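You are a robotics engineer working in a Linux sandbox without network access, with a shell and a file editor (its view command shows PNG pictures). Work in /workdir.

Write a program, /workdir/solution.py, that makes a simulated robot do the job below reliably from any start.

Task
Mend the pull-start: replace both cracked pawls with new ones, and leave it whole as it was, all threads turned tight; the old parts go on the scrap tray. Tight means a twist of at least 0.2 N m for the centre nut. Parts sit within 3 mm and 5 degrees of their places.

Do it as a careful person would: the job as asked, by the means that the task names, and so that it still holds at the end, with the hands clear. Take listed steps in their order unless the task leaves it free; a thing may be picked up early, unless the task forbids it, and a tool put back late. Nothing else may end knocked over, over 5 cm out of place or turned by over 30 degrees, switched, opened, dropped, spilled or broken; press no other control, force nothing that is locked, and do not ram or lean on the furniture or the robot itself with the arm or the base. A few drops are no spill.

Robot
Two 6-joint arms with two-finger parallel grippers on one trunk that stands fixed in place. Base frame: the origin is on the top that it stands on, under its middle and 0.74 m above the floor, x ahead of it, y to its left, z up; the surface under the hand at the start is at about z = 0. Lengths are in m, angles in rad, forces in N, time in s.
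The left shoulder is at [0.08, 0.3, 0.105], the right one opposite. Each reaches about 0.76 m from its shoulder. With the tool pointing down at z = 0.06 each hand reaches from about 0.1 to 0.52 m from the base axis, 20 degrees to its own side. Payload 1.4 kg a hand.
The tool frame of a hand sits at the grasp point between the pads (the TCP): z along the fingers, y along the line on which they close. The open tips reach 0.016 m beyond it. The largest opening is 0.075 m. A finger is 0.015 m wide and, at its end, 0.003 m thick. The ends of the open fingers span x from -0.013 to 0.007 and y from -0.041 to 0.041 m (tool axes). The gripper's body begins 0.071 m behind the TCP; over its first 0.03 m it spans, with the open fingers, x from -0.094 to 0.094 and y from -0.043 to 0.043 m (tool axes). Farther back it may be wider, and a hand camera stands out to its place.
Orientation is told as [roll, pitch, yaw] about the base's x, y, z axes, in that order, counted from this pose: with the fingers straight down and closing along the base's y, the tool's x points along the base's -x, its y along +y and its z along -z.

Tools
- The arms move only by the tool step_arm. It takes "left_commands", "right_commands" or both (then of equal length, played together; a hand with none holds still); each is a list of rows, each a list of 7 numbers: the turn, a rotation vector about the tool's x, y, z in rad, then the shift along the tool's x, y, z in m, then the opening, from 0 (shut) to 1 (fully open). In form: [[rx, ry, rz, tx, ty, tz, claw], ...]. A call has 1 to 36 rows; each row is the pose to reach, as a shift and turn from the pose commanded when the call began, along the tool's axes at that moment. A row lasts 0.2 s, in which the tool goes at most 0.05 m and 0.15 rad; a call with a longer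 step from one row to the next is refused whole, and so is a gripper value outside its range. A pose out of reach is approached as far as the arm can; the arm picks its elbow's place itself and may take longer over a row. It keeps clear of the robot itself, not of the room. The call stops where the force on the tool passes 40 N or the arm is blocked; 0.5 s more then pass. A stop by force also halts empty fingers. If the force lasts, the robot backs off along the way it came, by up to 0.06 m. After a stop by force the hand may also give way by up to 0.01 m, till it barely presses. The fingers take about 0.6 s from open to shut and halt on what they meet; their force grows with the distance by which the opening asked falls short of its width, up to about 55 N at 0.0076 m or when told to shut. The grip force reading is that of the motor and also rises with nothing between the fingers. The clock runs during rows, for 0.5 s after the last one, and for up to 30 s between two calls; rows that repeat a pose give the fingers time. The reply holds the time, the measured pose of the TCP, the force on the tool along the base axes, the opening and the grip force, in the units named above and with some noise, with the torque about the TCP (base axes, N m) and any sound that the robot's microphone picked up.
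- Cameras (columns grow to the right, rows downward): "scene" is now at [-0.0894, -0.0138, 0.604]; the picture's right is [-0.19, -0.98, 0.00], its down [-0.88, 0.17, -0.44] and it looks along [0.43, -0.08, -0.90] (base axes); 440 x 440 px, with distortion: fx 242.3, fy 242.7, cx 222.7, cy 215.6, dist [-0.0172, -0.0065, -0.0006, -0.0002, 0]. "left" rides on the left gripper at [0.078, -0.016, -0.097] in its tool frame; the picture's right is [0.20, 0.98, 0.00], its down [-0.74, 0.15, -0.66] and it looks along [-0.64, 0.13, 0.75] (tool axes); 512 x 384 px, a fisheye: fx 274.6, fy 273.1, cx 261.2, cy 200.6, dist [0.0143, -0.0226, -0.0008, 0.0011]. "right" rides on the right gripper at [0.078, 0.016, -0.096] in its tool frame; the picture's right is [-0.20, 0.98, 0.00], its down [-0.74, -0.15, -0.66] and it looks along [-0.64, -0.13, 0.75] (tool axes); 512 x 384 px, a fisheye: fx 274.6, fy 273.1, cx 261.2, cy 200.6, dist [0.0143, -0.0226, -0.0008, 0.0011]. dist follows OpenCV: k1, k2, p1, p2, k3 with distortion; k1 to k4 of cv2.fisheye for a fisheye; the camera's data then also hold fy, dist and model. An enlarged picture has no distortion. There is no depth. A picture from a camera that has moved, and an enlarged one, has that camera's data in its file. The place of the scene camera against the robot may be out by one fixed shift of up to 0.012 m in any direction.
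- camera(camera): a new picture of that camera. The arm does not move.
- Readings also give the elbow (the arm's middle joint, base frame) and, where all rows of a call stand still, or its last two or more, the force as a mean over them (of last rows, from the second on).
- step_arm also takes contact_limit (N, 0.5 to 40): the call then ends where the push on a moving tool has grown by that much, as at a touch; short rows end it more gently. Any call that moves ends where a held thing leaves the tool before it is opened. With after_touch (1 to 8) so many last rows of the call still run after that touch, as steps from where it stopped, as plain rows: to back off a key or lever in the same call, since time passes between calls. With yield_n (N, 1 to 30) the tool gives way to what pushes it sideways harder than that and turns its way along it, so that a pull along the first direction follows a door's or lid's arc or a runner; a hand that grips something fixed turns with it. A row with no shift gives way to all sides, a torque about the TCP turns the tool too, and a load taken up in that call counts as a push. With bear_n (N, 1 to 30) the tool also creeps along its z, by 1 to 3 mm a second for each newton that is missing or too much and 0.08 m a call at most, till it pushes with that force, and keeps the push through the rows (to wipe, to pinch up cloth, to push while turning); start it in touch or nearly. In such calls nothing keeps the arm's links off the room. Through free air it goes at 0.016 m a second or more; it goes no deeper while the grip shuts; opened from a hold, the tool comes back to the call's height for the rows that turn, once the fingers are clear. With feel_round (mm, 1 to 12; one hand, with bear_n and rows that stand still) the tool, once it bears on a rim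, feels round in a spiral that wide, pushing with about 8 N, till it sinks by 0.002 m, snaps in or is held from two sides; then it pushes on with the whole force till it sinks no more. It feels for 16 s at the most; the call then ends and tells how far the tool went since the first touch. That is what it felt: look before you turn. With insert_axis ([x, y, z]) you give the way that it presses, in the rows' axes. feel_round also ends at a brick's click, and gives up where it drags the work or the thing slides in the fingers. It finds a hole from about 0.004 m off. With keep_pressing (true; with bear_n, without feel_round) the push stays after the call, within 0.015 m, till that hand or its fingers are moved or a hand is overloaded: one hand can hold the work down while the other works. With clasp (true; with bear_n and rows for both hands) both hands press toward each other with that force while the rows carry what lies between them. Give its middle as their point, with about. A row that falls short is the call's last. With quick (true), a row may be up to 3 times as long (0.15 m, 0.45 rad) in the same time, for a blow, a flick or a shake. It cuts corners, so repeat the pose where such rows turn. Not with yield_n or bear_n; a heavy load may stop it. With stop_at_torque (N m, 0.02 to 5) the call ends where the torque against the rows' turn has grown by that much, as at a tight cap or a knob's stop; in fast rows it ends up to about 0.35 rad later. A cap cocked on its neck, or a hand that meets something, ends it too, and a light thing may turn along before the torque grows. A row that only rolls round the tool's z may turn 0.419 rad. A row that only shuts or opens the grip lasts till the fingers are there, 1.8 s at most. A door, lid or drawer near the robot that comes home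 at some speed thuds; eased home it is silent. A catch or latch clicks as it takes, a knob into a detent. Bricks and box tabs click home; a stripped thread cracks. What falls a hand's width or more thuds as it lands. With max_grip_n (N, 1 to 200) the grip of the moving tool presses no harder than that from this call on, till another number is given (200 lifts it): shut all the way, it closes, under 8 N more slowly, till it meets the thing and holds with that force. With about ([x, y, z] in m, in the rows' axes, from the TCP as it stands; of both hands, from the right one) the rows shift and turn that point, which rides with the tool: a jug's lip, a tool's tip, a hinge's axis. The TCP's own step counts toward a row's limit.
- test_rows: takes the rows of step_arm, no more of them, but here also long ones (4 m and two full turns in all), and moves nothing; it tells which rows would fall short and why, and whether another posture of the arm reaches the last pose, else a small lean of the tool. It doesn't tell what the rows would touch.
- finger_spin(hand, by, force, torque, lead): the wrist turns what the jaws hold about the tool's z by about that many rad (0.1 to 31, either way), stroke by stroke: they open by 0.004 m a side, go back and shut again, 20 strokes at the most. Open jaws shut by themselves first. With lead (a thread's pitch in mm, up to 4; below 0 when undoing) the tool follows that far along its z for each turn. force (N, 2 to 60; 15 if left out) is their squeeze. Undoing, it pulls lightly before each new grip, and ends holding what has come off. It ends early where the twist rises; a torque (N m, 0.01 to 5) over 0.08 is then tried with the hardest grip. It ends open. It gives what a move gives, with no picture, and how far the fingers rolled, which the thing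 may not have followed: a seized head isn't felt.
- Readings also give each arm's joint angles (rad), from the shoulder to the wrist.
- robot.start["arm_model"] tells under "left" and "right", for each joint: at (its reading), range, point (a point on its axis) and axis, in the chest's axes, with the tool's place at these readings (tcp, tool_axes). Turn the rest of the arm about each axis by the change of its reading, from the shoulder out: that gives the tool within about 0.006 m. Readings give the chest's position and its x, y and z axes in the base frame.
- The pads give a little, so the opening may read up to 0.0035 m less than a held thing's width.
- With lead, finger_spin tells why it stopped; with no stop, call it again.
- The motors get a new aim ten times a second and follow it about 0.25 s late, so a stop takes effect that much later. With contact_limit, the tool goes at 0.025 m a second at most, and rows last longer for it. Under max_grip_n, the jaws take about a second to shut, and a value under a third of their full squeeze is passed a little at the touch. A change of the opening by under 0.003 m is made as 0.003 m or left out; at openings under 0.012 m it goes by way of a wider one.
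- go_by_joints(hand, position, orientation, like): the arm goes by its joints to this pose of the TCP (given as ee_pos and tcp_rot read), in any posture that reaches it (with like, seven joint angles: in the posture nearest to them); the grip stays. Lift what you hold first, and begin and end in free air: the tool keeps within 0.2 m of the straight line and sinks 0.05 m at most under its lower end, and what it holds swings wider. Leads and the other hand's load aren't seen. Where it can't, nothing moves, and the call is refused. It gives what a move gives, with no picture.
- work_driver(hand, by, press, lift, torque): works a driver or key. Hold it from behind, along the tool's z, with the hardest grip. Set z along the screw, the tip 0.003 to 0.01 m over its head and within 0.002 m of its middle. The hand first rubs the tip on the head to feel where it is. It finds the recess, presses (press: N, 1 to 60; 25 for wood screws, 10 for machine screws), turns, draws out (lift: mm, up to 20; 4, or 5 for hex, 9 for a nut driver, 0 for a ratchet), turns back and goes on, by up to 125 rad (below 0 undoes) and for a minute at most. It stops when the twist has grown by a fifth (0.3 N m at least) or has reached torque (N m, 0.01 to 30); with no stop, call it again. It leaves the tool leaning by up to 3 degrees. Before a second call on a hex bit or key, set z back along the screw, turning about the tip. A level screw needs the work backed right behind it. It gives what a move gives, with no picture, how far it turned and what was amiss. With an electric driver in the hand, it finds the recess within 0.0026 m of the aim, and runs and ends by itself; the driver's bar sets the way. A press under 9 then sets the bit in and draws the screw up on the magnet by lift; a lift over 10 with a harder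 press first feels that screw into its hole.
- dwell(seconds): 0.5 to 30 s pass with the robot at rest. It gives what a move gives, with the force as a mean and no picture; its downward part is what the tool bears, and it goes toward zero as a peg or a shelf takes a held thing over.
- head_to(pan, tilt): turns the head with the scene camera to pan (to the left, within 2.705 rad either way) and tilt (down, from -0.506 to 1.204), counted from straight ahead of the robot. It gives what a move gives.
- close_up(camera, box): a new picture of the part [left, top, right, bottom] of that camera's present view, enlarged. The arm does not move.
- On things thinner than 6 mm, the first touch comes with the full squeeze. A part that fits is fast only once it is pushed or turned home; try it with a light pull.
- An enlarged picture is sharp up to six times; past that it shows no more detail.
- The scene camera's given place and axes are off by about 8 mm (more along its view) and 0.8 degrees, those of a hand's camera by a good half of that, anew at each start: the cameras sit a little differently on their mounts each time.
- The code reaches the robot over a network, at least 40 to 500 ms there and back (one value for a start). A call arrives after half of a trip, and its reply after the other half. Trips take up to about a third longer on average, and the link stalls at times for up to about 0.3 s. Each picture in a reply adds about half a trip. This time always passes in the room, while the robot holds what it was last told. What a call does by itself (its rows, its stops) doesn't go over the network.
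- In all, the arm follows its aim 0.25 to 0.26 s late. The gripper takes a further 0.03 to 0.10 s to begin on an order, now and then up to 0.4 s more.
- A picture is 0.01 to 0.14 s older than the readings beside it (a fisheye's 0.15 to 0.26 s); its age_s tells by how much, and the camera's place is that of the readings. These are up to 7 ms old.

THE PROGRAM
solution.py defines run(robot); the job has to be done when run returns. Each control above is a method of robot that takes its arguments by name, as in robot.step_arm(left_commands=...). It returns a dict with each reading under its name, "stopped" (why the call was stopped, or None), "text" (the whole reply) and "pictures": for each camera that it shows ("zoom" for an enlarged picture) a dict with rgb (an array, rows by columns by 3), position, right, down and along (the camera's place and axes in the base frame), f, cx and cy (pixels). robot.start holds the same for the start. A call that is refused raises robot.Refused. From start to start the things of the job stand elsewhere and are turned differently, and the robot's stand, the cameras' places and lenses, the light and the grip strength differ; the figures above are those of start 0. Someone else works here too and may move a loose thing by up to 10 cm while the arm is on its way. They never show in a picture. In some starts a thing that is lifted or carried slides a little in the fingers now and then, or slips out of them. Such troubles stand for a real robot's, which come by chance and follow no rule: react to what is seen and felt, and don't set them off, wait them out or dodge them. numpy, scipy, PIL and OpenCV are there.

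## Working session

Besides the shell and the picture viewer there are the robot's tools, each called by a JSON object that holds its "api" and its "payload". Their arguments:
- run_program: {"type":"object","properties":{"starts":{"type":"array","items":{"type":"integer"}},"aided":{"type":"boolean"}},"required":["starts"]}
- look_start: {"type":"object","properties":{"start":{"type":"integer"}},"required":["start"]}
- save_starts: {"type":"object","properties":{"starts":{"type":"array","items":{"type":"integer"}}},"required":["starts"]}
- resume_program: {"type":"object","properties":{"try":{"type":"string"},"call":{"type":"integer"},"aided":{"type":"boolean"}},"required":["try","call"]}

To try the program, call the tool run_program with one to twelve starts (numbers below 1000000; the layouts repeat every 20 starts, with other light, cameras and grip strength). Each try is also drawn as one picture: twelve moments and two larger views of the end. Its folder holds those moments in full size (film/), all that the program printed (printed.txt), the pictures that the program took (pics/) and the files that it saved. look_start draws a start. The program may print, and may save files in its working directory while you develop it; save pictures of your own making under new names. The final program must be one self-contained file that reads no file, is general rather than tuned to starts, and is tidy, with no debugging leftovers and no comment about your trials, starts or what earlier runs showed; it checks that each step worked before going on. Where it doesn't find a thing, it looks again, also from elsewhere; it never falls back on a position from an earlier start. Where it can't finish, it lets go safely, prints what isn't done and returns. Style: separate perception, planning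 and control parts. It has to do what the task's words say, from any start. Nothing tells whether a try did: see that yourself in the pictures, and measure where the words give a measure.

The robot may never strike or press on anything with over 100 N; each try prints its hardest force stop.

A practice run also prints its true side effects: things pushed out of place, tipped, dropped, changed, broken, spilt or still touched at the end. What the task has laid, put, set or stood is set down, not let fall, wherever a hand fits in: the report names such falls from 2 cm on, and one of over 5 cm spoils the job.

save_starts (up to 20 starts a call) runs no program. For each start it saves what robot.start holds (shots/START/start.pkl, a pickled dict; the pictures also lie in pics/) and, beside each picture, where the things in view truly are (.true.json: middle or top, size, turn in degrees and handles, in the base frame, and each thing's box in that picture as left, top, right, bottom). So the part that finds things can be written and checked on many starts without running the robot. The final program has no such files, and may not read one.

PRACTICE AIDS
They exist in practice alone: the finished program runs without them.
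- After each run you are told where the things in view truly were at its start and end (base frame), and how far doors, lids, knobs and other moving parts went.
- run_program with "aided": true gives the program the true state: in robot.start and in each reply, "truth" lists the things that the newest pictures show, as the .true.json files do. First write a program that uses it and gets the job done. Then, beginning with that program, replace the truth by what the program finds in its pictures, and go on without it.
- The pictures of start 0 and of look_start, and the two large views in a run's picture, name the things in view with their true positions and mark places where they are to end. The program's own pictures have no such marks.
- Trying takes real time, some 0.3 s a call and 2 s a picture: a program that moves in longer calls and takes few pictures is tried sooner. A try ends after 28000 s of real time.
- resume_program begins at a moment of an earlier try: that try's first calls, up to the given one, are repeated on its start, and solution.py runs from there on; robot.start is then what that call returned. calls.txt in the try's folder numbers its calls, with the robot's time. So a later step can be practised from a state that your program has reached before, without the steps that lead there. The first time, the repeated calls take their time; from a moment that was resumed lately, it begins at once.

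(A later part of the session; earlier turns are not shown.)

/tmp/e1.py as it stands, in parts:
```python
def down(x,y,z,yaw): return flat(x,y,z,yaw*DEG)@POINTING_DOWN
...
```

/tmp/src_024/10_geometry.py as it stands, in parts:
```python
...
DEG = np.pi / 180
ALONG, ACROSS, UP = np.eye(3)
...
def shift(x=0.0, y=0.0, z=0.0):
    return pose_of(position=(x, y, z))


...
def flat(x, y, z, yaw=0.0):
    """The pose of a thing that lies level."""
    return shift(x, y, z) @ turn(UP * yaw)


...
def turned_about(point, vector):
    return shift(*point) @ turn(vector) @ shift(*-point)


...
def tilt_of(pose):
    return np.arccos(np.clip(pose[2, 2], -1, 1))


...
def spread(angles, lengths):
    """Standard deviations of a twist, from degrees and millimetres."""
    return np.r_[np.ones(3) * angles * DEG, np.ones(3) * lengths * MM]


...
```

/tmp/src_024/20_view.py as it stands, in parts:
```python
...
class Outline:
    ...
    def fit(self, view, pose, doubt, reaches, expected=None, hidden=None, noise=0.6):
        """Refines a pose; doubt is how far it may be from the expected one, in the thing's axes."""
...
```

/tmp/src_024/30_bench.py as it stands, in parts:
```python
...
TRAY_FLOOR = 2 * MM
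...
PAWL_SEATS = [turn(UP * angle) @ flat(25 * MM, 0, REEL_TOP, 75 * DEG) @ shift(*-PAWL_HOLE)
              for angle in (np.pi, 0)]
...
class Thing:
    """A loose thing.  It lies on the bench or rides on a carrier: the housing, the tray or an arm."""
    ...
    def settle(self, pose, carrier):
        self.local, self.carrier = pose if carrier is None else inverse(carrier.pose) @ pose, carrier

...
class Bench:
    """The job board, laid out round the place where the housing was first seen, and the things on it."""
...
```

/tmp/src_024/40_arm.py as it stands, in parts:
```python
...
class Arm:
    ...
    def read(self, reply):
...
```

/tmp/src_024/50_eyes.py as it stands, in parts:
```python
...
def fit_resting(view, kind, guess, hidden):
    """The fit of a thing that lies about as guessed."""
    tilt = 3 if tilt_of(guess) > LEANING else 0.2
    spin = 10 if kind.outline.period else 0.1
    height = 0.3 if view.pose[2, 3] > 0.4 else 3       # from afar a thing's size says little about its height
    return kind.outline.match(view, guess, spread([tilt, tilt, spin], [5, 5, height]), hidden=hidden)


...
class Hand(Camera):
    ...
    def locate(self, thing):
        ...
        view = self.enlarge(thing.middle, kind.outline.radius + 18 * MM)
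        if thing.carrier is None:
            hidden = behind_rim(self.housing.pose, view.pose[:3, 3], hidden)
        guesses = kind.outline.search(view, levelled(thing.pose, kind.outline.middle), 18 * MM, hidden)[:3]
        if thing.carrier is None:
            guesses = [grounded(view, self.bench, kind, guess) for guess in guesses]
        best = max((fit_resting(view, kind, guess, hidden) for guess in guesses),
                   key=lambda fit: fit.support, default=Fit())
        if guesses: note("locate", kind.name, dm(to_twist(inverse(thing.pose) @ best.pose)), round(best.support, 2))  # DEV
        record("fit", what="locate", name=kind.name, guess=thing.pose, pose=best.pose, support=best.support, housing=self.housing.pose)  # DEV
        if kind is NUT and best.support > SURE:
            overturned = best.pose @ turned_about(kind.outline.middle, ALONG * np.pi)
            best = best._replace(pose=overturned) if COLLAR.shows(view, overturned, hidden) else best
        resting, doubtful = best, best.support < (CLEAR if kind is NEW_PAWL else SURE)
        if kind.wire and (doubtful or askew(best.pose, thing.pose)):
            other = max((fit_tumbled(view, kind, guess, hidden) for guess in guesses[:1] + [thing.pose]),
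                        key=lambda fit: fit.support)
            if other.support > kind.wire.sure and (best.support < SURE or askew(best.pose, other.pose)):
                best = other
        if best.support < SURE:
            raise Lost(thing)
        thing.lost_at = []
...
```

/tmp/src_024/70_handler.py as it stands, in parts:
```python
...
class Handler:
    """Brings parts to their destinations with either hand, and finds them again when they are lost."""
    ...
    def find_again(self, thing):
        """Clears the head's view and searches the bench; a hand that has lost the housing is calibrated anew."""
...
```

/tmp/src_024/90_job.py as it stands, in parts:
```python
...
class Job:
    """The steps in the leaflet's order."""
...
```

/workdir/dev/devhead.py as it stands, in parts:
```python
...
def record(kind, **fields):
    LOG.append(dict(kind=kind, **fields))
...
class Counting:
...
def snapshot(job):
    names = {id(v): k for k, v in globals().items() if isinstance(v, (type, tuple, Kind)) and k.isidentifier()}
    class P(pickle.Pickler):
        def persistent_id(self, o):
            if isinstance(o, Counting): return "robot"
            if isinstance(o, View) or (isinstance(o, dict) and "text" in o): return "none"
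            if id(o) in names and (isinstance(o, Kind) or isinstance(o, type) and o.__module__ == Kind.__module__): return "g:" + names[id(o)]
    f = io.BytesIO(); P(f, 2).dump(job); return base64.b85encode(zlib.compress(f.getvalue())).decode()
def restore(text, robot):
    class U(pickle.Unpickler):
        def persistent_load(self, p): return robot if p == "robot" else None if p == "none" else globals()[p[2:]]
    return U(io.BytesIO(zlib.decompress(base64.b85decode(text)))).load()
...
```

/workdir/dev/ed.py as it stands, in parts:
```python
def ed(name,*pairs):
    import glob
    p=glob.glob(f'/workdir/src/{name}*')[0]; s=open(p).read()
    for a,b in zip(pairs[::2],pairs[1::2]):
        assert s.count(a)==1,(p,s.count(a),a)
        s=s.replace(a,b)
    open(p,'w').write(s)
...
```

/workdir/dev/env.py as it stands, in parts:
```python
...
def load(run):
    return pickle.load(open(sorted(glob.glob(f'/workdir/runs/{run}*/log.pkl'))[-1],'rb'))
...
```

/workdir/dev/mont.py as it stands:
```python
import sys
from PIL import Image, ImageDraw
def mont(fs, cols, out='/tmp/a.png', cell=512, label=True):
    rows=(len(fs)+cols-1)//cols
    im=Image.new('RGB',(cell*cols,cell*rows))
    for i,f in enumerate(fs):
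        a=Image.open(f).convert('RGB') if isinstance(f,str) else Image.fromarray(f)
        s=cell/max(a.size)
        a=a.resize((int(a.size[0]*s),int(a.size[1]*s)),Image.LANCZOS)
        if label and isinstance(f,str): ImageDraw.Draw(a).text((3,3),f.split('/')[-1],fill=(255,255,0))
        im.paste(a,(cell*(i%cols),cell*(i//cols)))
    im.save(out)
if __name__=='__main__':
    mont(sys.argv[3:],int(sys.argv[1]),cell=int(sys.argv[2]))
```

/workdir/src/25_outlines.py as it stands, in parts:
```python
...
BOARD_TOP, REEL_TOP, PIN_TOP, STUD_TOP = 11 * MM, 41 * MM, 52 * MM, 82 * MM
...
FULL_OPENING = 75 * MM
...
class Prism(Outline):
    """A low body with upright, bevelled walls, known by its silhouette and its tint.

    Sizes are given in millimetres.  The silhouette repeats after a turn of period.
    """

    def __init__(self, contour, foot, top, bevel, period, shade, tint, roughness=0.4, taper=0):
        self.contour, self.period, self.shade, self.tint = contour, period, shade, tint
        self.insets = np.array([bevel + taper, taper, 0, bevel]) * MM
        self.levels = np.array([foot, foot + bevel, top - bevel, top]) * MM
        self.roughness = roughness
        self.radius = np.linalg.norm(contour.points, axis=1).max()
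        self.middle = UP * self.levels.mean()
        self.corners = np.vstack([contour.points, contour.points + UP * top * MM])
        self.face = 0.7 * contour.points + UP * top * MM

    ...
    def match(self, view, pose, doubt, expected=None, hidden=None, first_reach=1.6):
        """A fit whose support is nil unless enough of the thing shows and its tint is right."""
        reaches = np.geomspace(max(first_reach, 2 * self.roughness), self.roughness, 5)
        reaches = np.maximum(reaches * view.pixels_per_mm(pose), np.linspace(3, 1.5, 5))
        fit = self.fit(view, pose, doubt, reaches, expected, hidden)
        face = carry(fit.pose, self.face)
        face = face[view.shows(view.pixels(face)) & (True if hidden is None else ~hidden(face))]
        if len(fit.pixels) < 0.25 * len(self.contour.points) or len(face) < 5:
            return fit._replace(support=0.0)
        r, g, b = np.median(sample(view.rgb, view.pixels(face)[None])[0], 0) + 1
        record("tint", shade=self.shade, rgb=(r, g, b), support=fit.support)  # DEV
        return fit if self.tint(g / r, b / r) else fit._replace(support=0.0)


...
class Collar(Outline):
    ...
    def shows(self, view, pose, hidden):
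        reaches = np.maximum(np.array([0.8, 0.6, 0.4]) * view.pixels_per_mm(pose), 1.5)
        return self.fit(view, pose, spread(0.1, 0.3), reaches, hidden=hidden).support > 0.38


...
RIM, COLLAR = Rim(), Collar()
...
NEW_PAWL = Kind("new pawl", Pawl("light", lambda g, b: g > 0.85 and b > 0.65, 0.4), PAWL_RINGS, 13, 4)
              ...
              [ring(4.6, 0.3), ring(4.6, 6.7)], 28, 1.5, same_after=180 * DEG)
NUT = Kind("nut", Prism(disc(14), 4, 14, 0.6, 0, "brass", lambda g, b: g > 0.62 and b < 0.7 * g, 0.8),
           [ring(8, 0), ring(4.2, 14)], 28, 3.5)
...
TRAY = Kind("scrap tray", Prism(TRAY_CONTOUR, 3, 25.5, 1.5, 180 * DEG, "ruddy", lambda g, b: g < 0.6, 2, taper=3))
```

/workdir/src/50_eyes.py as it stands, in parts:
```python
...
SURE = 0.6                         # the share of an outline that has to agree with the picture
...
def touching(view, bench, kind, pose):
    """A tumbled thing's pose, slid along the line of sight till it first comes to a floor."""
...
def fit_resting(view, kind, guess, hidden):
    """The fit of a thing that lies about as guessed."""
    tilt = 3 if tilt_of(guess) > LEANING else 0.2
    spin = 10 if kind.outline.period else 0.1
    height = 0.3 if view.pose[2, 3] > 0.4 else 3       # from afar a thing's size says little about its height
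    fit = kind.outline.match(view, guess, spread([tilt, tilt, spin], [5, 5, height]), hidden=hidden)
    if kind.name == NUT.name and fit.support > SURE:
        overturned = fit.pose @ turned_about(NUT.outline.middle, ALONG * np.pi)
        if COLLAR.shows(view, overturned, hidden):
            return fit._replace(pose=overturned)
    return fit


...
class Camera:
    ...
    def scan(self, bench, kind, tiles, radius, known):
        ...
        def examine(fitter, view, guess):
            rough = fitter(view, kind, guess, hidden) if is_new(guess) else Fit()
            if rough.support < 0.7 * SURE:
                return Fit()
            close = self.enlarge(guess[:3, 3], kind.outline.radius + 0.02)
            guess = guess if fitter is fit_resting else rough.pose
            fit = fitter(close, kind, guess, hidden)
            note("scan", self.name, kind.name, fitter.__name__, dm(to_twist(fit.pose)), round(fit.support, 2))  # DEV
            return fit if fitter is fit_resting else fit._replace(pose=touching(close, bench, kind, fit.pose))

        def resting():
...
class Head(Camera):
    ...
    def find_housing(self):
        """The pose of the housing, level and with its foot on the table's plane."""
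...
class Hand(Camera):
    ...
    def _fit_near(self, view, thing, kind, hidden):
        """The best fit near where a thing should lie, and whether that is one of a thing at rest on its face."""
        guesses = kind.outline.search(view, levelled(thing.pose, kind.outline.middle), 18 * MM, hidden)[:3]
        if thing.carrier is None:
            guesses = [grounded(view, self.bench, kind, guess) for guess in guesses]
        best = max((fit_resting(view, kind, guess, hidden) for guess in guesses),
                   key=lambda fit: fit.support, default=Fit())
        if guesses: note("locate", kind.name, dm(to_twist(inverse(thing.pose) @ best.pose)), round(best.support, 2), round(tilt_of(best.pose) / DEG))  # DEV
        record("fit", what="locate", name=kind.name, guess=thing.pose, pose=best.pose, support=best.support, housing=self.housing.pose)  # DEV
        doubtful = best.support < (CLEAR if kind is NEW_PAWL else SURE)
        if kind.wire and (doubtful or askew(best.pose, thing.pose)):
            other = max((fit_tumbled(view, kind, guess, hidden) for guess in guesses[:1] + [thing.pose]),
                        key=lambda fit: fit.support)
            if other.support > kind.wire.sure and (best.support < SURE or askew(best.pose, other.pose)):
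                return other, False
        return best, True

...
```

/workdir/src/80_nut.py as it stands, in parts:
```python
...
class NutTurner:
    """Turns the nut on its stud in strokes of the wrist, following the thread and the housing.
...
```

View /tmp/g.png

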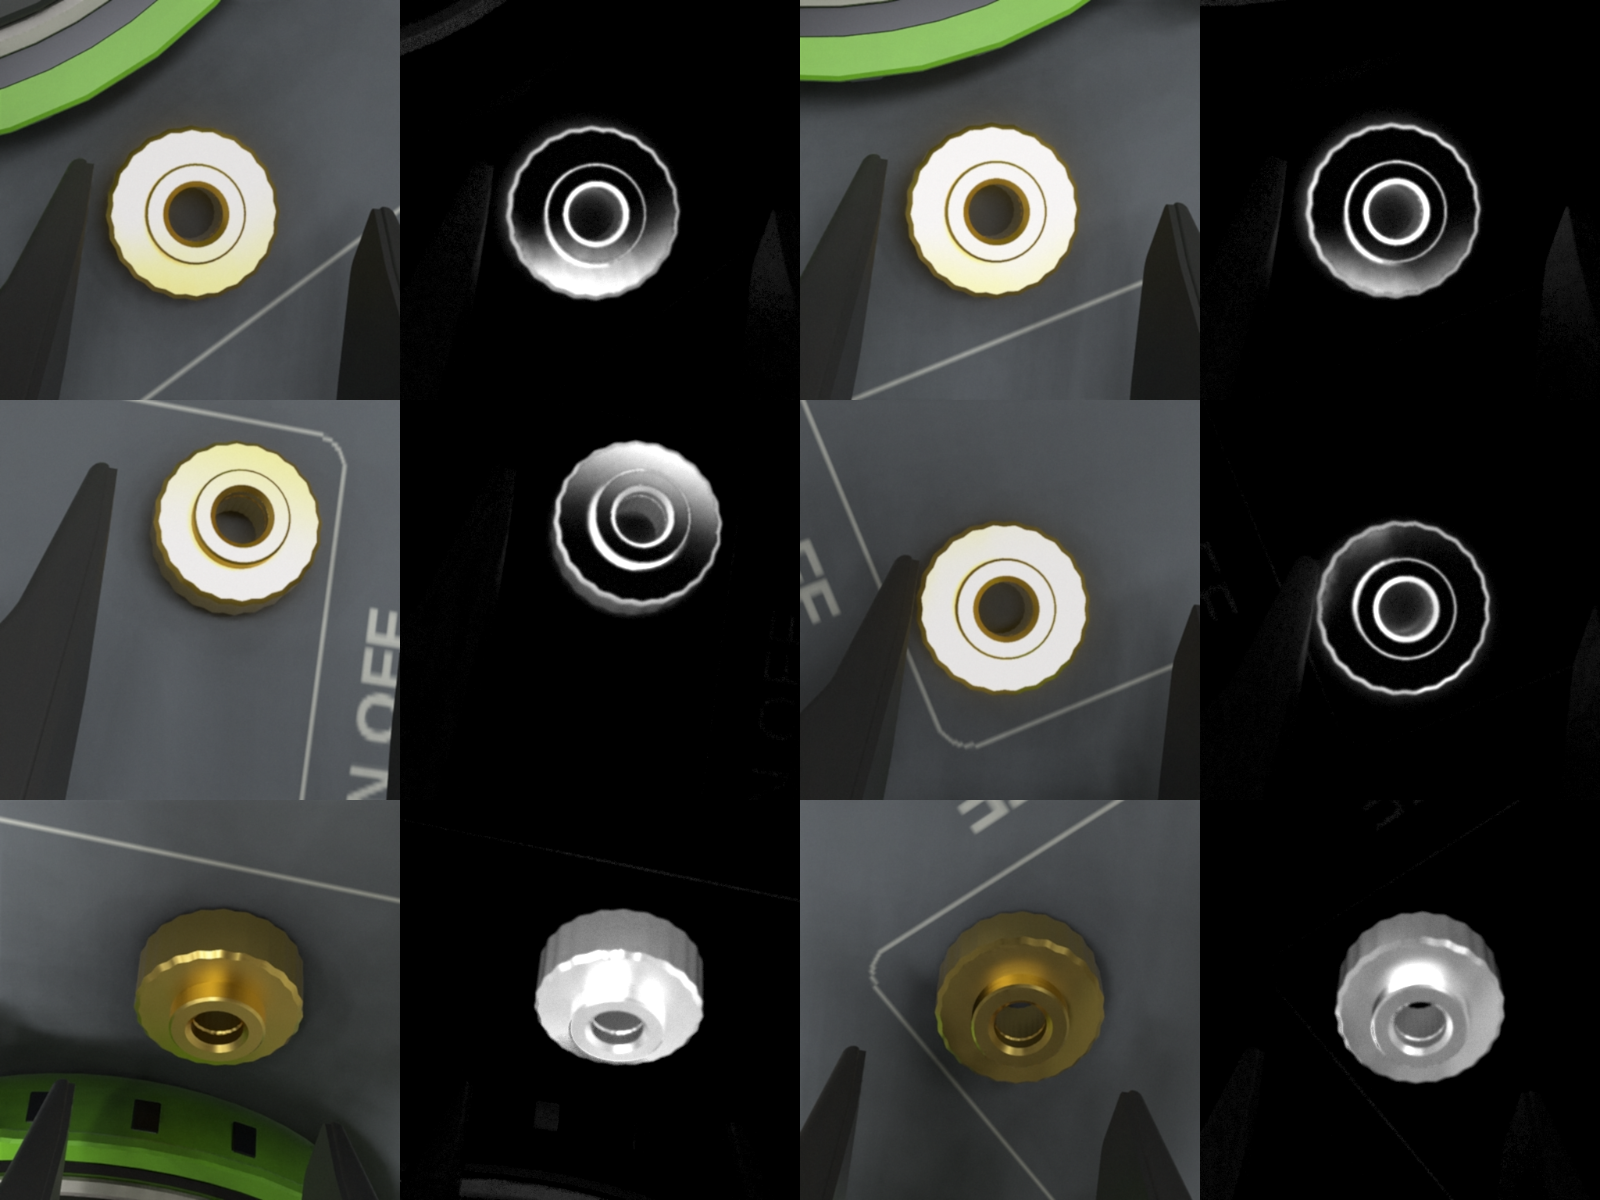

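```bash
cd /workdir; cp /tmp/src_024/25_outlines.py /tmp/src_024/50_eyes.py src/; cat > /tmp/e.py <<'EOF'
exec(open('/workdir/dev/ed.py').read())
ed('25','''    Sizes are given in millimetres.  The silhouette repeats after a turn of period.
    """

    def __init__(self, contour, foot, top, bevel, period, shade, tint, roughness=0.4, taper=0):
''','''    Sizes are given in millimetres.  The silhouette repeats after a turn of period.  A shiny face
    may mirror the lamp, and then shows no tint.
    """

    def __init__(self, contour, foot, top, bevel, period, shade, tint, roughness=0.4, taper=0, shiny=False):
''','        self.roughness = roughness\n','        self.roughness, self.shiny = roughness, shiny\n',
'''        return fit if self.tint(g / r, b / r) else fit._replace(support=0.0)
''','''        glares = self.shiny and min(r, g) > 160
        return fit if glares or self.tint(g / r, b / r) else fit._replace(support=0.0)
''','b < 0.7 * g, 0.8),','b < 0.7 * g, 0.8, shiny=True),','support > 0.3\n','support > 0.38\n')
ed('50','''    return kind.outline.match(view, guess, spread([tilt, tilt, spin], [5, 5, height]), hidden=hidden)
''','''    fit = kind.outline.match(view, guess, spread([tilt, tilt, spin], [5, 5, height]), hidden=hidden)
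    if kind is NUT and fit.support > 0.7 * SURE:
        overturned = fit.pose @ turned_about(kind.outline.middle, ALONG * np.pi)
        if COLLAR.shows(view, overturned, hidden):
            return fit._replace(pose=overturned)
    return fit
''','''        if kind is NUT and best.support > SURE:
            overturned = best.pose @ turned_about(kind.outline.middle, ALONG * np.pi)
            best = best._replace(pose=overturned) if COLLAR.shows(view, overturned, hidden) else best
''','',
'''            return fit if fitter is fit_resting else fit._replace(pose=touching(close, bench, kind, fit.pose))
''','''            if fitter is fit_resting and tilt_of(fit.pose) < np.pi / 2:
                return fit
            return fit._replace(pose=touching(close, bench, kind, fit.pose))
''','round(best.support, 2))  # DEV\n        record("fit", what="locate"','round(best.support, 2), round(tilt_of(best.pose) / DEG))  # DEV\n        record("fit", what="locate"')
EOF
python3 /tmp/e.py; diff -r src /tmp/src_024; sed -n 60,132p src/10_geometry.py; cat dev/mock.py | head -60
```

```text
diff -r src/25_outlines.py /tmp/src_024/25_outlines.py
94,95c94
<     Sizes are given in millimetres.  The silhouette repeats after a turn of period.  A shiny face
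<     may mirror the lamp, and then shows no tint.
---
>     Sizes are given in millimetres.  The silhouette repeats after a turn of period.
98c97
<     def __init__(self, contour, foot, top, bevel, period, shade, tint, roughness=0.4, taper=0, shiny=False):
---
>     def __init__(self, contour, foot, top, bevel, period, shade, tint, roughness=0.4, taper=0):
102c101
<         self.roughness, self.shiny = roughness, shiny
---
>         self.roughness = roughness
169,170c168
<         glares = self.shiny and min(r, g) > 160
<         return fit if glares or self.tint(g / r, b / r) else fit._replace(support=0.0)
---
>         return fit if self.tint(g / r, b / r) else fit._replace(support=0.0)
268c266
<         return self.fit(view, pose, spread(0.1, 0.3), reaches, hidden=hidden).support > 0.38
---
>         return self.fit(view, pose, spread(0.1, 0.3), reaches, hidden=hidden).support > 0.3
319c317
< NUT = Kind("nut", Prism(disc(14), 4, 14, 0.6, 0, "brass", lambda g, b: g > 0.62 and b < 0.7 * g, 0.8, shiny=True),
---
> NUT = Kind("nut", Prism(disc(14), 4, 14, 0.6, 0, "brass", lambda g, b: g > 0.62 and b < 0.7 * g, 0.8),
diff -r src/50_eyes.py /tmp/src_024/50_eyes.py
63,68c63
<     fit = kind.outline.match(view, guess, spread([tilt, tilt, spin], [5, 5, height]), hidden=hidden)
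<     if kind is NUT and fit.support > 0.7 * SURE:
<         overturned = fit.pose @ turned_about(kind.outline.middle, ALONG * np.pi)
<         if COLLAR.shows(view, overturned, hidden):
<             return fit._replace(pose=overturned)
<     return fit
---
>     return kind.outline.match(view, guess, spread([tilt, tilt, spin], [5, 5, height]), hidden=hidden)
128,130c123
<             if fitter is fit_resting and tilt_of(fit.pose) < np.pi / 2:
<                 return fit
<             return fit._replace(pose=touching(close, bench, kind, fit.pose))
---
>             return fit if fitter is fit_resting else fit._replace(pose=touching(close, bench, kind, fit.pose))
258c251
<         if guesses: note("locate", kind.name, dm(to_twist(inverse(thing.pose) @ best.pose)), round(best.support, 2), round(tilt_of(best.pose) / DEG))  # DEV
---
>         if guesses: note("locate", kind.name, dm(to_twist(inverse(thing.pose) @ best.pose)), round(best.support, 2))  # DEV
259a253,255
>         if kind is NUT and best.support > SURE:
>             overturned = best.pose @ turned_about(kind.outline.middle, ALONG * np.pi)
>             best = best._replace(pose=overturned) if COLLAR.shows(view, overturned, hidden) else best
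    return shift(x, y, z) @ turn(UP * yaw)


def raised(pose, height):
    return shift(z=height) @ pose


def levelled(pose, point):
    """The pose with its tilt taken out, turning about a point of the thing."""
    return flat(*carry(pose, point), yaw_of(pose)) @ shift(*-np.asarray(point))


def turned_about(point, vector):
    return shift(*point) @ turn(vector) @ shift(*-point)


def turn_between(start, end):
    """The shortest turn from one direction to another."""
    return turn(unit(np.cross(start, end)) * np.arccos(np.clip(start @ end, -1, 1)))


def inverse(pose):
    return pose_of(pose[:3, :3].T, -pose[:3, :3].T @ pose[:3, 3])


def carry(pose, points):
    return np.asarray(points) @ pose[:3, :3].T + pose[:3, 3]


def from_twist(twist):
    return shift(*twist[3:]) @ turn(twist[:3])


def to_twist(pose):
    return np.r_[Rotation.from_matrix(pose[:3, :3]).as_rotvec(), pose[:3, 3]]


def blend(start, end, share):
    return start @ from_twist(share * to_twist(inverse(start) @ end))


def yaw_of(pose):
    return np.arctan2(pose[1, 0], pose[0, 0])


def tilt_of(pose):
    return np.arccos(np.clip(pose[2, 2], -1, 1))


def wrap(angle):
    return (angle + np.pi) % (2 * np.pi) - np.pi


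def unit(vectors):
    return vectors / (np.linalg.norm(vectors, axis=-1, keepdims=True) + 1e-12)


def apart(first, second):
    """The level distance between two poses."""
    return np.linalg.norm(first[:2, 3] - second[:2, 3])


def spread(angles, lengths):
    """Standard deviations of a twist, from degrees and millimetres."""
    return np.r_[np.ones(3) * angles * DEG, np.ones(3) * lengths * MM]


def square_up(matrix):
    left, _, right = np.linalg.svd(matrix)
    return left @ right


POINTING_DOWN = pose_of(np.diag([-1.0, 1.0, -1.0]))
"""Kinematic stand-in: no pictures, no contact.  Checks planning, row limits and control flow."""
exec(open('/workdir/dev/env.py').read())
import json
class Refused(Exception): pass
class Mock:
    Refused=Refused
    def __init__(s,n):
        s.start=pickle.load(open(f'/workdir/shots/{n}/start.pkl','rb')); s.T=json.load(open(glob.glob(f'/workdir/shots/{n}/pics/*scene*.true.json')[0]))
        s.T=s.T if isinstance(s.T,list) else s.T['things']
        s.arms={k:Arm(Fake(s.start),k) for k in ('left','right')}; s.q={k:a.joints.copy() for k,a in s.arms.items()}; s.w={k:0.075 for k in s.q}; s.t=0; s.low=9; s.job=None; s.strokes=0; s.worst=(9,None)
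    def step_arm(s,quick=False,stop_at_torque=None,max_grip_n=None,**cmd):
        (key,rows),=cmd.items(); side=key.split('_')[0]; L=s.arms[side].linkage; p0=L.pose(s.q[side]); prev=p0; stopped=None
        assert 1<=len(rows)<=36
        b=s.job.bench
        for r in rows:
            p=p0@from_twist(np.array(r[:6])); d=to_twist(inverse(prev)@p); k=3 if quick else 1
            if np.linalg.norm(d[:3])>0.15*k or np.linalg.norm(d[3:])>0.05*k or not 0<=r[6]<=1: raise Refused(f'row {dm(d)}')
            q=L.solve(p,s.q[side]); assert q is not None and L.margin(q)>-1e-3,(q,); s.q[side]=q; prev=p; s.t+=0.2
        s.t+=0.8; w=rows[-1][6]*0.075
        tool=s.job.arms[side=='right'].calibration.pose(s.q[side]); M=0
        if b:
            tip=carry(tool,(0,0,TIP))
            for th in b.things:
                if th.kind.width and np.linalg.norm(carry(th.pose,th.kind.core)-tip)<0.007 or th.carrier is s.job.arms[side=='right']: w=max(w,th.width-0.001)
            if abs(apart(shift(*tip),b.housing.pose)-0.0833)<0.003 and abs(tip[2]-0.0206)<0.003: w=max(w,0.0205)
            if s.job.handler and s.job.handler.helper: s.strokes+=1; M=max(0,s.strokes-25)*0.05
        s.w[side]=w; out=dict(time_s=s.t,stopped=stopped,text='')
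        for k in s.q:
            p=s.arms[k].linkage.pose(s.q[k]); out[k+'_ee_pos']=p[:3,3]; out[k+'_tcp_rot']=Rotation.from_matrix((p@POINTING_DOWN)[:3,:3]).as_euler('xyz')
            out[k+'_joint angles']=np.insert(s.q[k],2,0); out[k+'_grip_width']=s.w[k]; out[k+'_ft_force']=np.zeros(3); out[k+'_moment']=np.array([0,0,M])
        return out
def truth(s,name): return [flat(t['centre'][0],t['centre'][1],t['foot_top_z'][0],t['yaw']*DEG) if not t['tilt'] else s.job.bench.resting(NEW_PAWL,np.array(t['centre'])+[0.0015,0,0],t['yaw']*DEG) for t in s.T if name in t['name']]
Head.find_housing=lambda s: flat(*truth(M,'centre nut')[0][:2,3],0)
Head.find=lambda s,bench,kind,near,known: iter(truth(M,'tray' if kind is TRAY else 'white'))
Hand.look=lambda s: True
Hand.find_fingers=lambda *a: True
Hand.take=Hand.enlarge=lambda *a: None
def _loc(s,t): s.bench.put(t,t.pose)
Hand.locate=_loc
Hand.measure_held=lambda s,p: True
NutTurner.measure=lambda s: None
NutTurner.comes_off=lambda s: s.nut.pose[2,3]>0.0795
_init=Job.__init__
def init(s,r): _init(s,r); M.job=s
Job.__init__=init
_ai=Arm.__init__
def ai(s,*a): _ai(s,*a); s.lead*=0.05
Arm.__init__=ai
dump=lambda r:None
if sys.argv[1]=='chaos':
    sys.argv.pop(1); exec(open('/workdir/exp/chaos.py').read()); _find=Head.find; R2=np.random.default_rng(1)
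    def find(s,bench,kind,near,known):
        if M.job.handler is None: return _find(s,bench,kind,near,known)
        p=near@turned_about(kind.core,ALONG*np.pi/2*R2.choice([1,-1]) if kind is NEW_PAWL else ACROSS*(0 if kind is OLD_PAWL else 0.35 if kind is RETAINER else 0.7))
        c=lowest_corner(kind,p); return iter([raised(p,bench.floor(c)[0]-c[2])])
    Head.find=find
    _so=Arm.set_opening
    def so(s,o,**k):
        _so(s,o,**k)
        if sys._getframe(1).f_code.co_name=='travel': s.opening=o
```

```bash
cd /workdir; cat > dev/nutstate.py <<'EOF'
"""Writes exp/nutstate.py: a job state for resuming 025_start5415 with the nut lying upside down."""
exec(open('/workdir/dev/env.py').read())
import json
start=pickle.load(open('/workdir/shots/5415/start.pkl','rb'))
T=json.load(open(glob.glob('/workdir/shots/5415/pics/*scene*.true.json')[0])); T=T if isinstance(T,list) else T['things']
class R(Fake): Refused=Exception
robot=Counting(R(start)); job=Job(robot)
c=[t for t in T if t['name']=='centre nut'][0]['centre']; y=[t for t in T if t['name']=='pull-start'][0]['yaw']; tr=[t for t in T if 'tray' in t['name']][0]
print(c,y,tr['centre'])
b=job.bench=Bench(flat(*c[:2],0,0)); b.tray=Thing(TRAY,flat(*tr['centre'][:2],tr['foot_top_z'][0],tr['yaw']*DEG))
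b.new_pawls=[Thing(NEW_PAWL,s,b.housing) for s in PAWL_SEATS]
for p,x in zip(b.old_pawls,(-.024,.024)): p.local,p.carrier=shift(x,0,TRAY_FLOOR),b.tray
job.handler=Handler(job.head,job.arms,b); job.turner=NutTurner(job.handler)
open('/workdir/exp/nutstate.py','w').write(f'''STATE = {snapshot(job)!r}
STOP_AFTER = 11
Job.__init__ = lambda self, robot: None
def resumed(job, robot):
    job = restore(STATE, robot)
    for arm in job.arms:
        arm.read(robot.start); arm.aim = arm.joints; arm.claw = min(1, arm.opening / FULL_OPENING)
    b = job.bench
    b.housing.pose = job.head.find_housing()
    b.nut.settle(b.board @ shift(0, 0.15, BOARD_TOP), None)
    job.handler.find_again(b.nut)
    return job, 11
''')
EOF
python3 dev/nutstate.py; python3 dev/build.py exp/nutstate.py; sed -n 235,264p runs/025_start5415/calls.txt
```

```text
[0.265, 0.1, 0.079] -90.0 [0.325, -0.104, 0.024]
2455 lines
235 374.4 s step_arm
236 375.9 s step_arm
237 379.5 s step_arm
238 381.0 s step_arm
239 384.0 s step_arm
240 384.2 s camera
241 384.5 s close_up
242 384.8 s camera
243 385.1 s close_up
244 385.4 s close_up
245 390.5 s step_arm
246 390.7 s camera
247 391.0 s close_up
248 406.8 s step_arm
249 407.1 s camera
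250 407.3 s close_up
251 420.6 s step_arm
252 420.8 s camera
253 421.1 s close_up
254 421.5 s camera
255 421.8 s close_up
256 422.1 s close_up
257 427.1 s step_arm
258 427.3 s camera
259 427.6 s close_up
260 442.2 s step_arm
261 442.4 s camera
262 442.7 s close_up
263 456.2 s step_arm
264 456.4 s camera
```

{"api": "resume_program", "payload": {"try": "025_start5415", "call": 239, "aided": true}}

```text
start 5415: the program ran to its end; ended at 611 s after 123 calls; force stops 0; side effects: none; picture: runs/027_start5415/film.png
truly, at the start (base frame, m): white pawl middle [0.207, -0.126, 0.017], turned -168.0 degrees; white pawl middle [0.121, -0.033, 0.006], turned -63.0 degrees; pawl retainer middle [0.265, 0.1, 0.059], turned -90.0 degrees; centre nut middle [0.265, 0.1, 0.079], turned -90.0 degrees; cracked pawl middle [0.236, 0.086, 0.047], turned -105.0 degrees; cracked pawl middle [0.294, 0.114, 0.047], turned 75.0 degrees; scrap tray middle [0.325, -0.104, 0.024], turned 152.0 degrees; blue t-shirt middle [0.326, -0.417, 0.05], its own corners (two of the hem, then the upper outer ends) [[0.369, -0.318, 0.006], [0.35, -0.35, 0.005], [0.286, -0.32, 0.034], [0.301, -0.32, 0.008]], the middle of its top edge [0.305, -0.475, 0.082], 12% lying open; washing basket middle [0.32, -0.42, 0.045], turned 0.0 degrees; pull-start job board middle [0.3, 0.1, 0.005], turned -90.0 degrees; pull-start middle [0.291, 0.1, 0.046], turned -90.0 degrees; pull-start leaflet middle [0.576, 0.114, 0.133], turned -89.0 degrees
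truly, at the end (base frame, m): white pawl middle [0.293, 0.112, 0.047], turned 75.0 degrees; white pawl middle [0.236, 0.084, 0.047], turned -104.0 degrees; pawl retainer middle [0.265, 0.098, 0.059], turned -84.0 degrees; friction washer middle [0.265, 0.098, 0.068], turned -88.0 degrees; centre nut middle [0.265, 0.098, 0.086], turned -122.0 degrees; cracked pawl middle [0.301, -0.092, 0.021], turned -73.0 degrees; cracked pawl middle [0.347, -0.113, 0.021], turned 108.0 degrees; scrap tray middle [0.325, -0.104, 0.024], turned 153.0 degrees; blue t-shirt middle [0.326, -0.417, 0.05], its own corners (two of the hem, then the upper outer ends) [[0.369, -0.318, 0.006], [0.35, -0.35, 0.005], [0.286, -0.32, 0.034], [0.301, -0.32, 0.008]], the middle of its top edge [0.305, -0.475, 0.082], 12% lying open; washing basket middle [0.32, -0.42, 0.045], turned 0.0 degrees; pull-start middle [0.291, 0.098, 0.046], turned -90.0 degrees; pull-start job board middle [0.3, 0.1, 0.005], turned -90.0 degrees; pull-start leaflet middle [0.576, 0.114, 0.133], turned -89.0 degrees
The nut slipped out of the left hand.
Both pawls are replaced and the nut is tight.
```

```bash
cd /workdir; cut -c1-200 runs/027_start5415/notes.txt | grep -v "^rim\|^fingers" | head -150
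```

```text
survey [ 0. -0. -0.] False
scan scene nut fit_resting [ -0.01  -0.01   0.   282.91 216.52  10.99] 0.43
scan scene nut fit_resting [179.92  -0.    -0.23 277.39 213.12  28.72] 0.82
== STEP 11 start the nut call 10 t 0 00:06:49
leg nut left 0.16 False [132.41  76.44 -48.2 ] [ 20.1  285.   271.54  28.94]
survey [-0.01  0.02  0.  ] False
locate nut [ 0.05  0.31  0.    0.12 -2.24  0.38] 0.78 180
   floor 0.4 [-0.    0.01  0.   -0.    0.   -0.02]
   home 1 [-0.   -0.23  0.12  0.29 -0.16 -0.36]
grip nut 25.8 [ 0.01 -0.2   0.15  0.67 -0.04 -0.54]
   lower 9.1 [-0.8 -0.3  7.8]
down nut 9.1 [-0.8 -0.3  7.8]
   lower 9.0 [-0.7 -0.3  7.6]
down nut 9.0 [-0.7 -0.3  7.6]
   lower 3.0 [-0.6 -0.2  1.5]
down nut 3.0 [-0.6 -0.2  1.5]
locate nut [-179.95   -0.     -0.28   -1.71   17.43   16.04] 1.0 180
      merits 23 59
   tumbled nut 0.67 39 [258.13 335.69   8.18]
      merits 0 0
   tumbled nut 0.0 180 [265.46 328.69 -29.72]
   floor -2.0 [-0.02 -0.09 -0.03 -0.71  0.12  0.74]
leg nut left 0.18 False [-135.83  -78.42  -43.01] [ 76.16 246.54 280.    28.92]
locate nut [ 0.08 -0.05  0.   -0.06 -0.22  0.48] 1.0 180
   floor -0.5 [-0.01 -0.02 -0.   -0.24  0.1   0.11]
   home 4 [-0.19 -1.54 -0.83 -2.19  0.27  1.03]
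grip nut 27.0 [-0.17 -1.54 -0.78 -2.31  0.01  0.95]
TEXT 51 stopped in row 4 (left hand): the held thing left the tool; the commanded pose is now the measured one []
LOST nut
survey [-0.   -0.02  0.01] False
scan scene nut fit_resting [179.85   0.    -0.24 254.84 332.35  28.73] 0.86
leg nut left 0.18 False [-122.23  -93.79  -38.66] [ 67.63 246.54 280.    28.93]
locate nut [ 0.15  0.34  0.    0.03 -0.4  -0.64] 1.0 180
   floor -0.6 [-0.01 -0.02 -0.01 -0.25  0.09  0.16]
   home 0 [-0.03 -0.18  0.08 -0.9  -0.26  0.18]
grip nut 27.0 [-0.13 -0.27  0.1  -1.06  0.02  0.29]
   lower 33.0 [ 0.9 -0.6  0.8]
down nut 33.0 [ 0.9 -0.6  0.8]
   split 3 1
   lower 1.1 [ 0.1 -0.6  2. ]
down nut 1.1 [ 0.1 -0.6  2. ]
locate nut [179.91  -0.     0.19   5.19  -9.09  14.47] 0.99 180
      merits 145 118
   tumbled nut 0.92 179 [287.5  279.19  16.02]
      merits 145 118
   tumbled nut 0.91 179 [287.4  279.21  16.1 ]
   floor -0.4 [ 0.01 -0.01 -0.02 -0.01 -0.05  0.08]
leg nut left 0.18 False [166.03 -21.86  52.48] [-97.85 276.54 280.    28.93]
locate nut [ 0.27 -0.16  0.    0.88 -0.05  0.77] 1.0 180
   floor 0.4 [ 0.04  0.    0.01  0.1  -0.06 -0.2 ]
   home 0 [ 0.22  0.08  0.02  0.22 -0.36  0.85]
grip nut 26.2 [ 0.11  0.1   0.04  0.29 -0.16  0.9 ]
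   split 2 4
   lower 1.2 [ 0.6 -0.1  0.6]
down nut 1.2 [ 0.6 -0.1  0.6]
locate nut [-0.07 -0.21 -0.    8.58  3.78 -1.42] 0.4 0
      merits 170 70
   tumbled nut 0.92 91 [281.02 277.33  24.85]
      merits 147 68
   tumbled nut 0.9 91 [281.37 277.29  24.46]
leg nut left 0.08 False [ -0.   -67.96  -0.  ] [  0.   281.78 280.    16.01]
locate nut [ 80.48 -60.14 -74.23   9.59  -0.02  16.31] 0.0 0
      merits 91 60
   tumbled nut 0.87 89 [282.76 276.71  26.52]
      merits 89 57
   tumbled nut 0.87 89 [282.76 276.71  26.51]
   home 3 [ 0.01  0.21  0.11  0.05 -0.04 -0.68]
grip nut 27.0 [ 0.02  0.29  0.11  0.13 -0.05 -0.62]
   lower -0.1 [ 1.1 -1.3  0. ]
down nut -0.1 [ 1.1 -1.3  0. ]
locate nut [ 0.2  -0.12  0.   -2.3   0.3  -1.23] 0.85 0
   floor 1.3 [-0.02  0.    0.01 -0.32  0.03 -0.33]
leg nut left 0.22 True [ -3.93  -9.48 -44.88] [  0.56 273.19 116.07  79.5 ]
locate nut [-0.02 -0.08  0.    0.21  0.1   0.58] 0.89 0
   floor 0.3 [-0.    0.    0.   -0.04  0.01 -0.06]
leg nut left 0.2 True [  0. -10.   0.] [  0.56 273.19 116.07  79.5 ]
locate nut [-0.15  0.1  -0.    1.38 -0.74 -0.2 ] 1.0 0
   floor 0.3 [-0.01  0.01  0.01 -0.    0.02 -0.05]
   home 1 [ 0.28 -0.3   0.05 -0.08  0.11  0.08]
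grip nut 27.0 [ 0.29 -0.29  0.14  0.05 -0.39  0.15]
held nut 2 [ 0.08 -0.95 -0.    0.77  0.12 -0.15] 1.0
   home 4 [ 0.63 -0.18  0.11 -0.51 -0.21 -1.76]
   lower 1.8 [ 0.4 -0.4  0.8]
seated nut True [-0.32 -0.17  0.13 -0.35  1.31 -0.63] [ 0.4 -0.4  0.8]
   spin 226 226 0.0
locate nut [ 0.03 -0.14  0.   -0.67 -0.29 -0.27] 1.0 0
== END call 123 t 610.6 00:13:48
```

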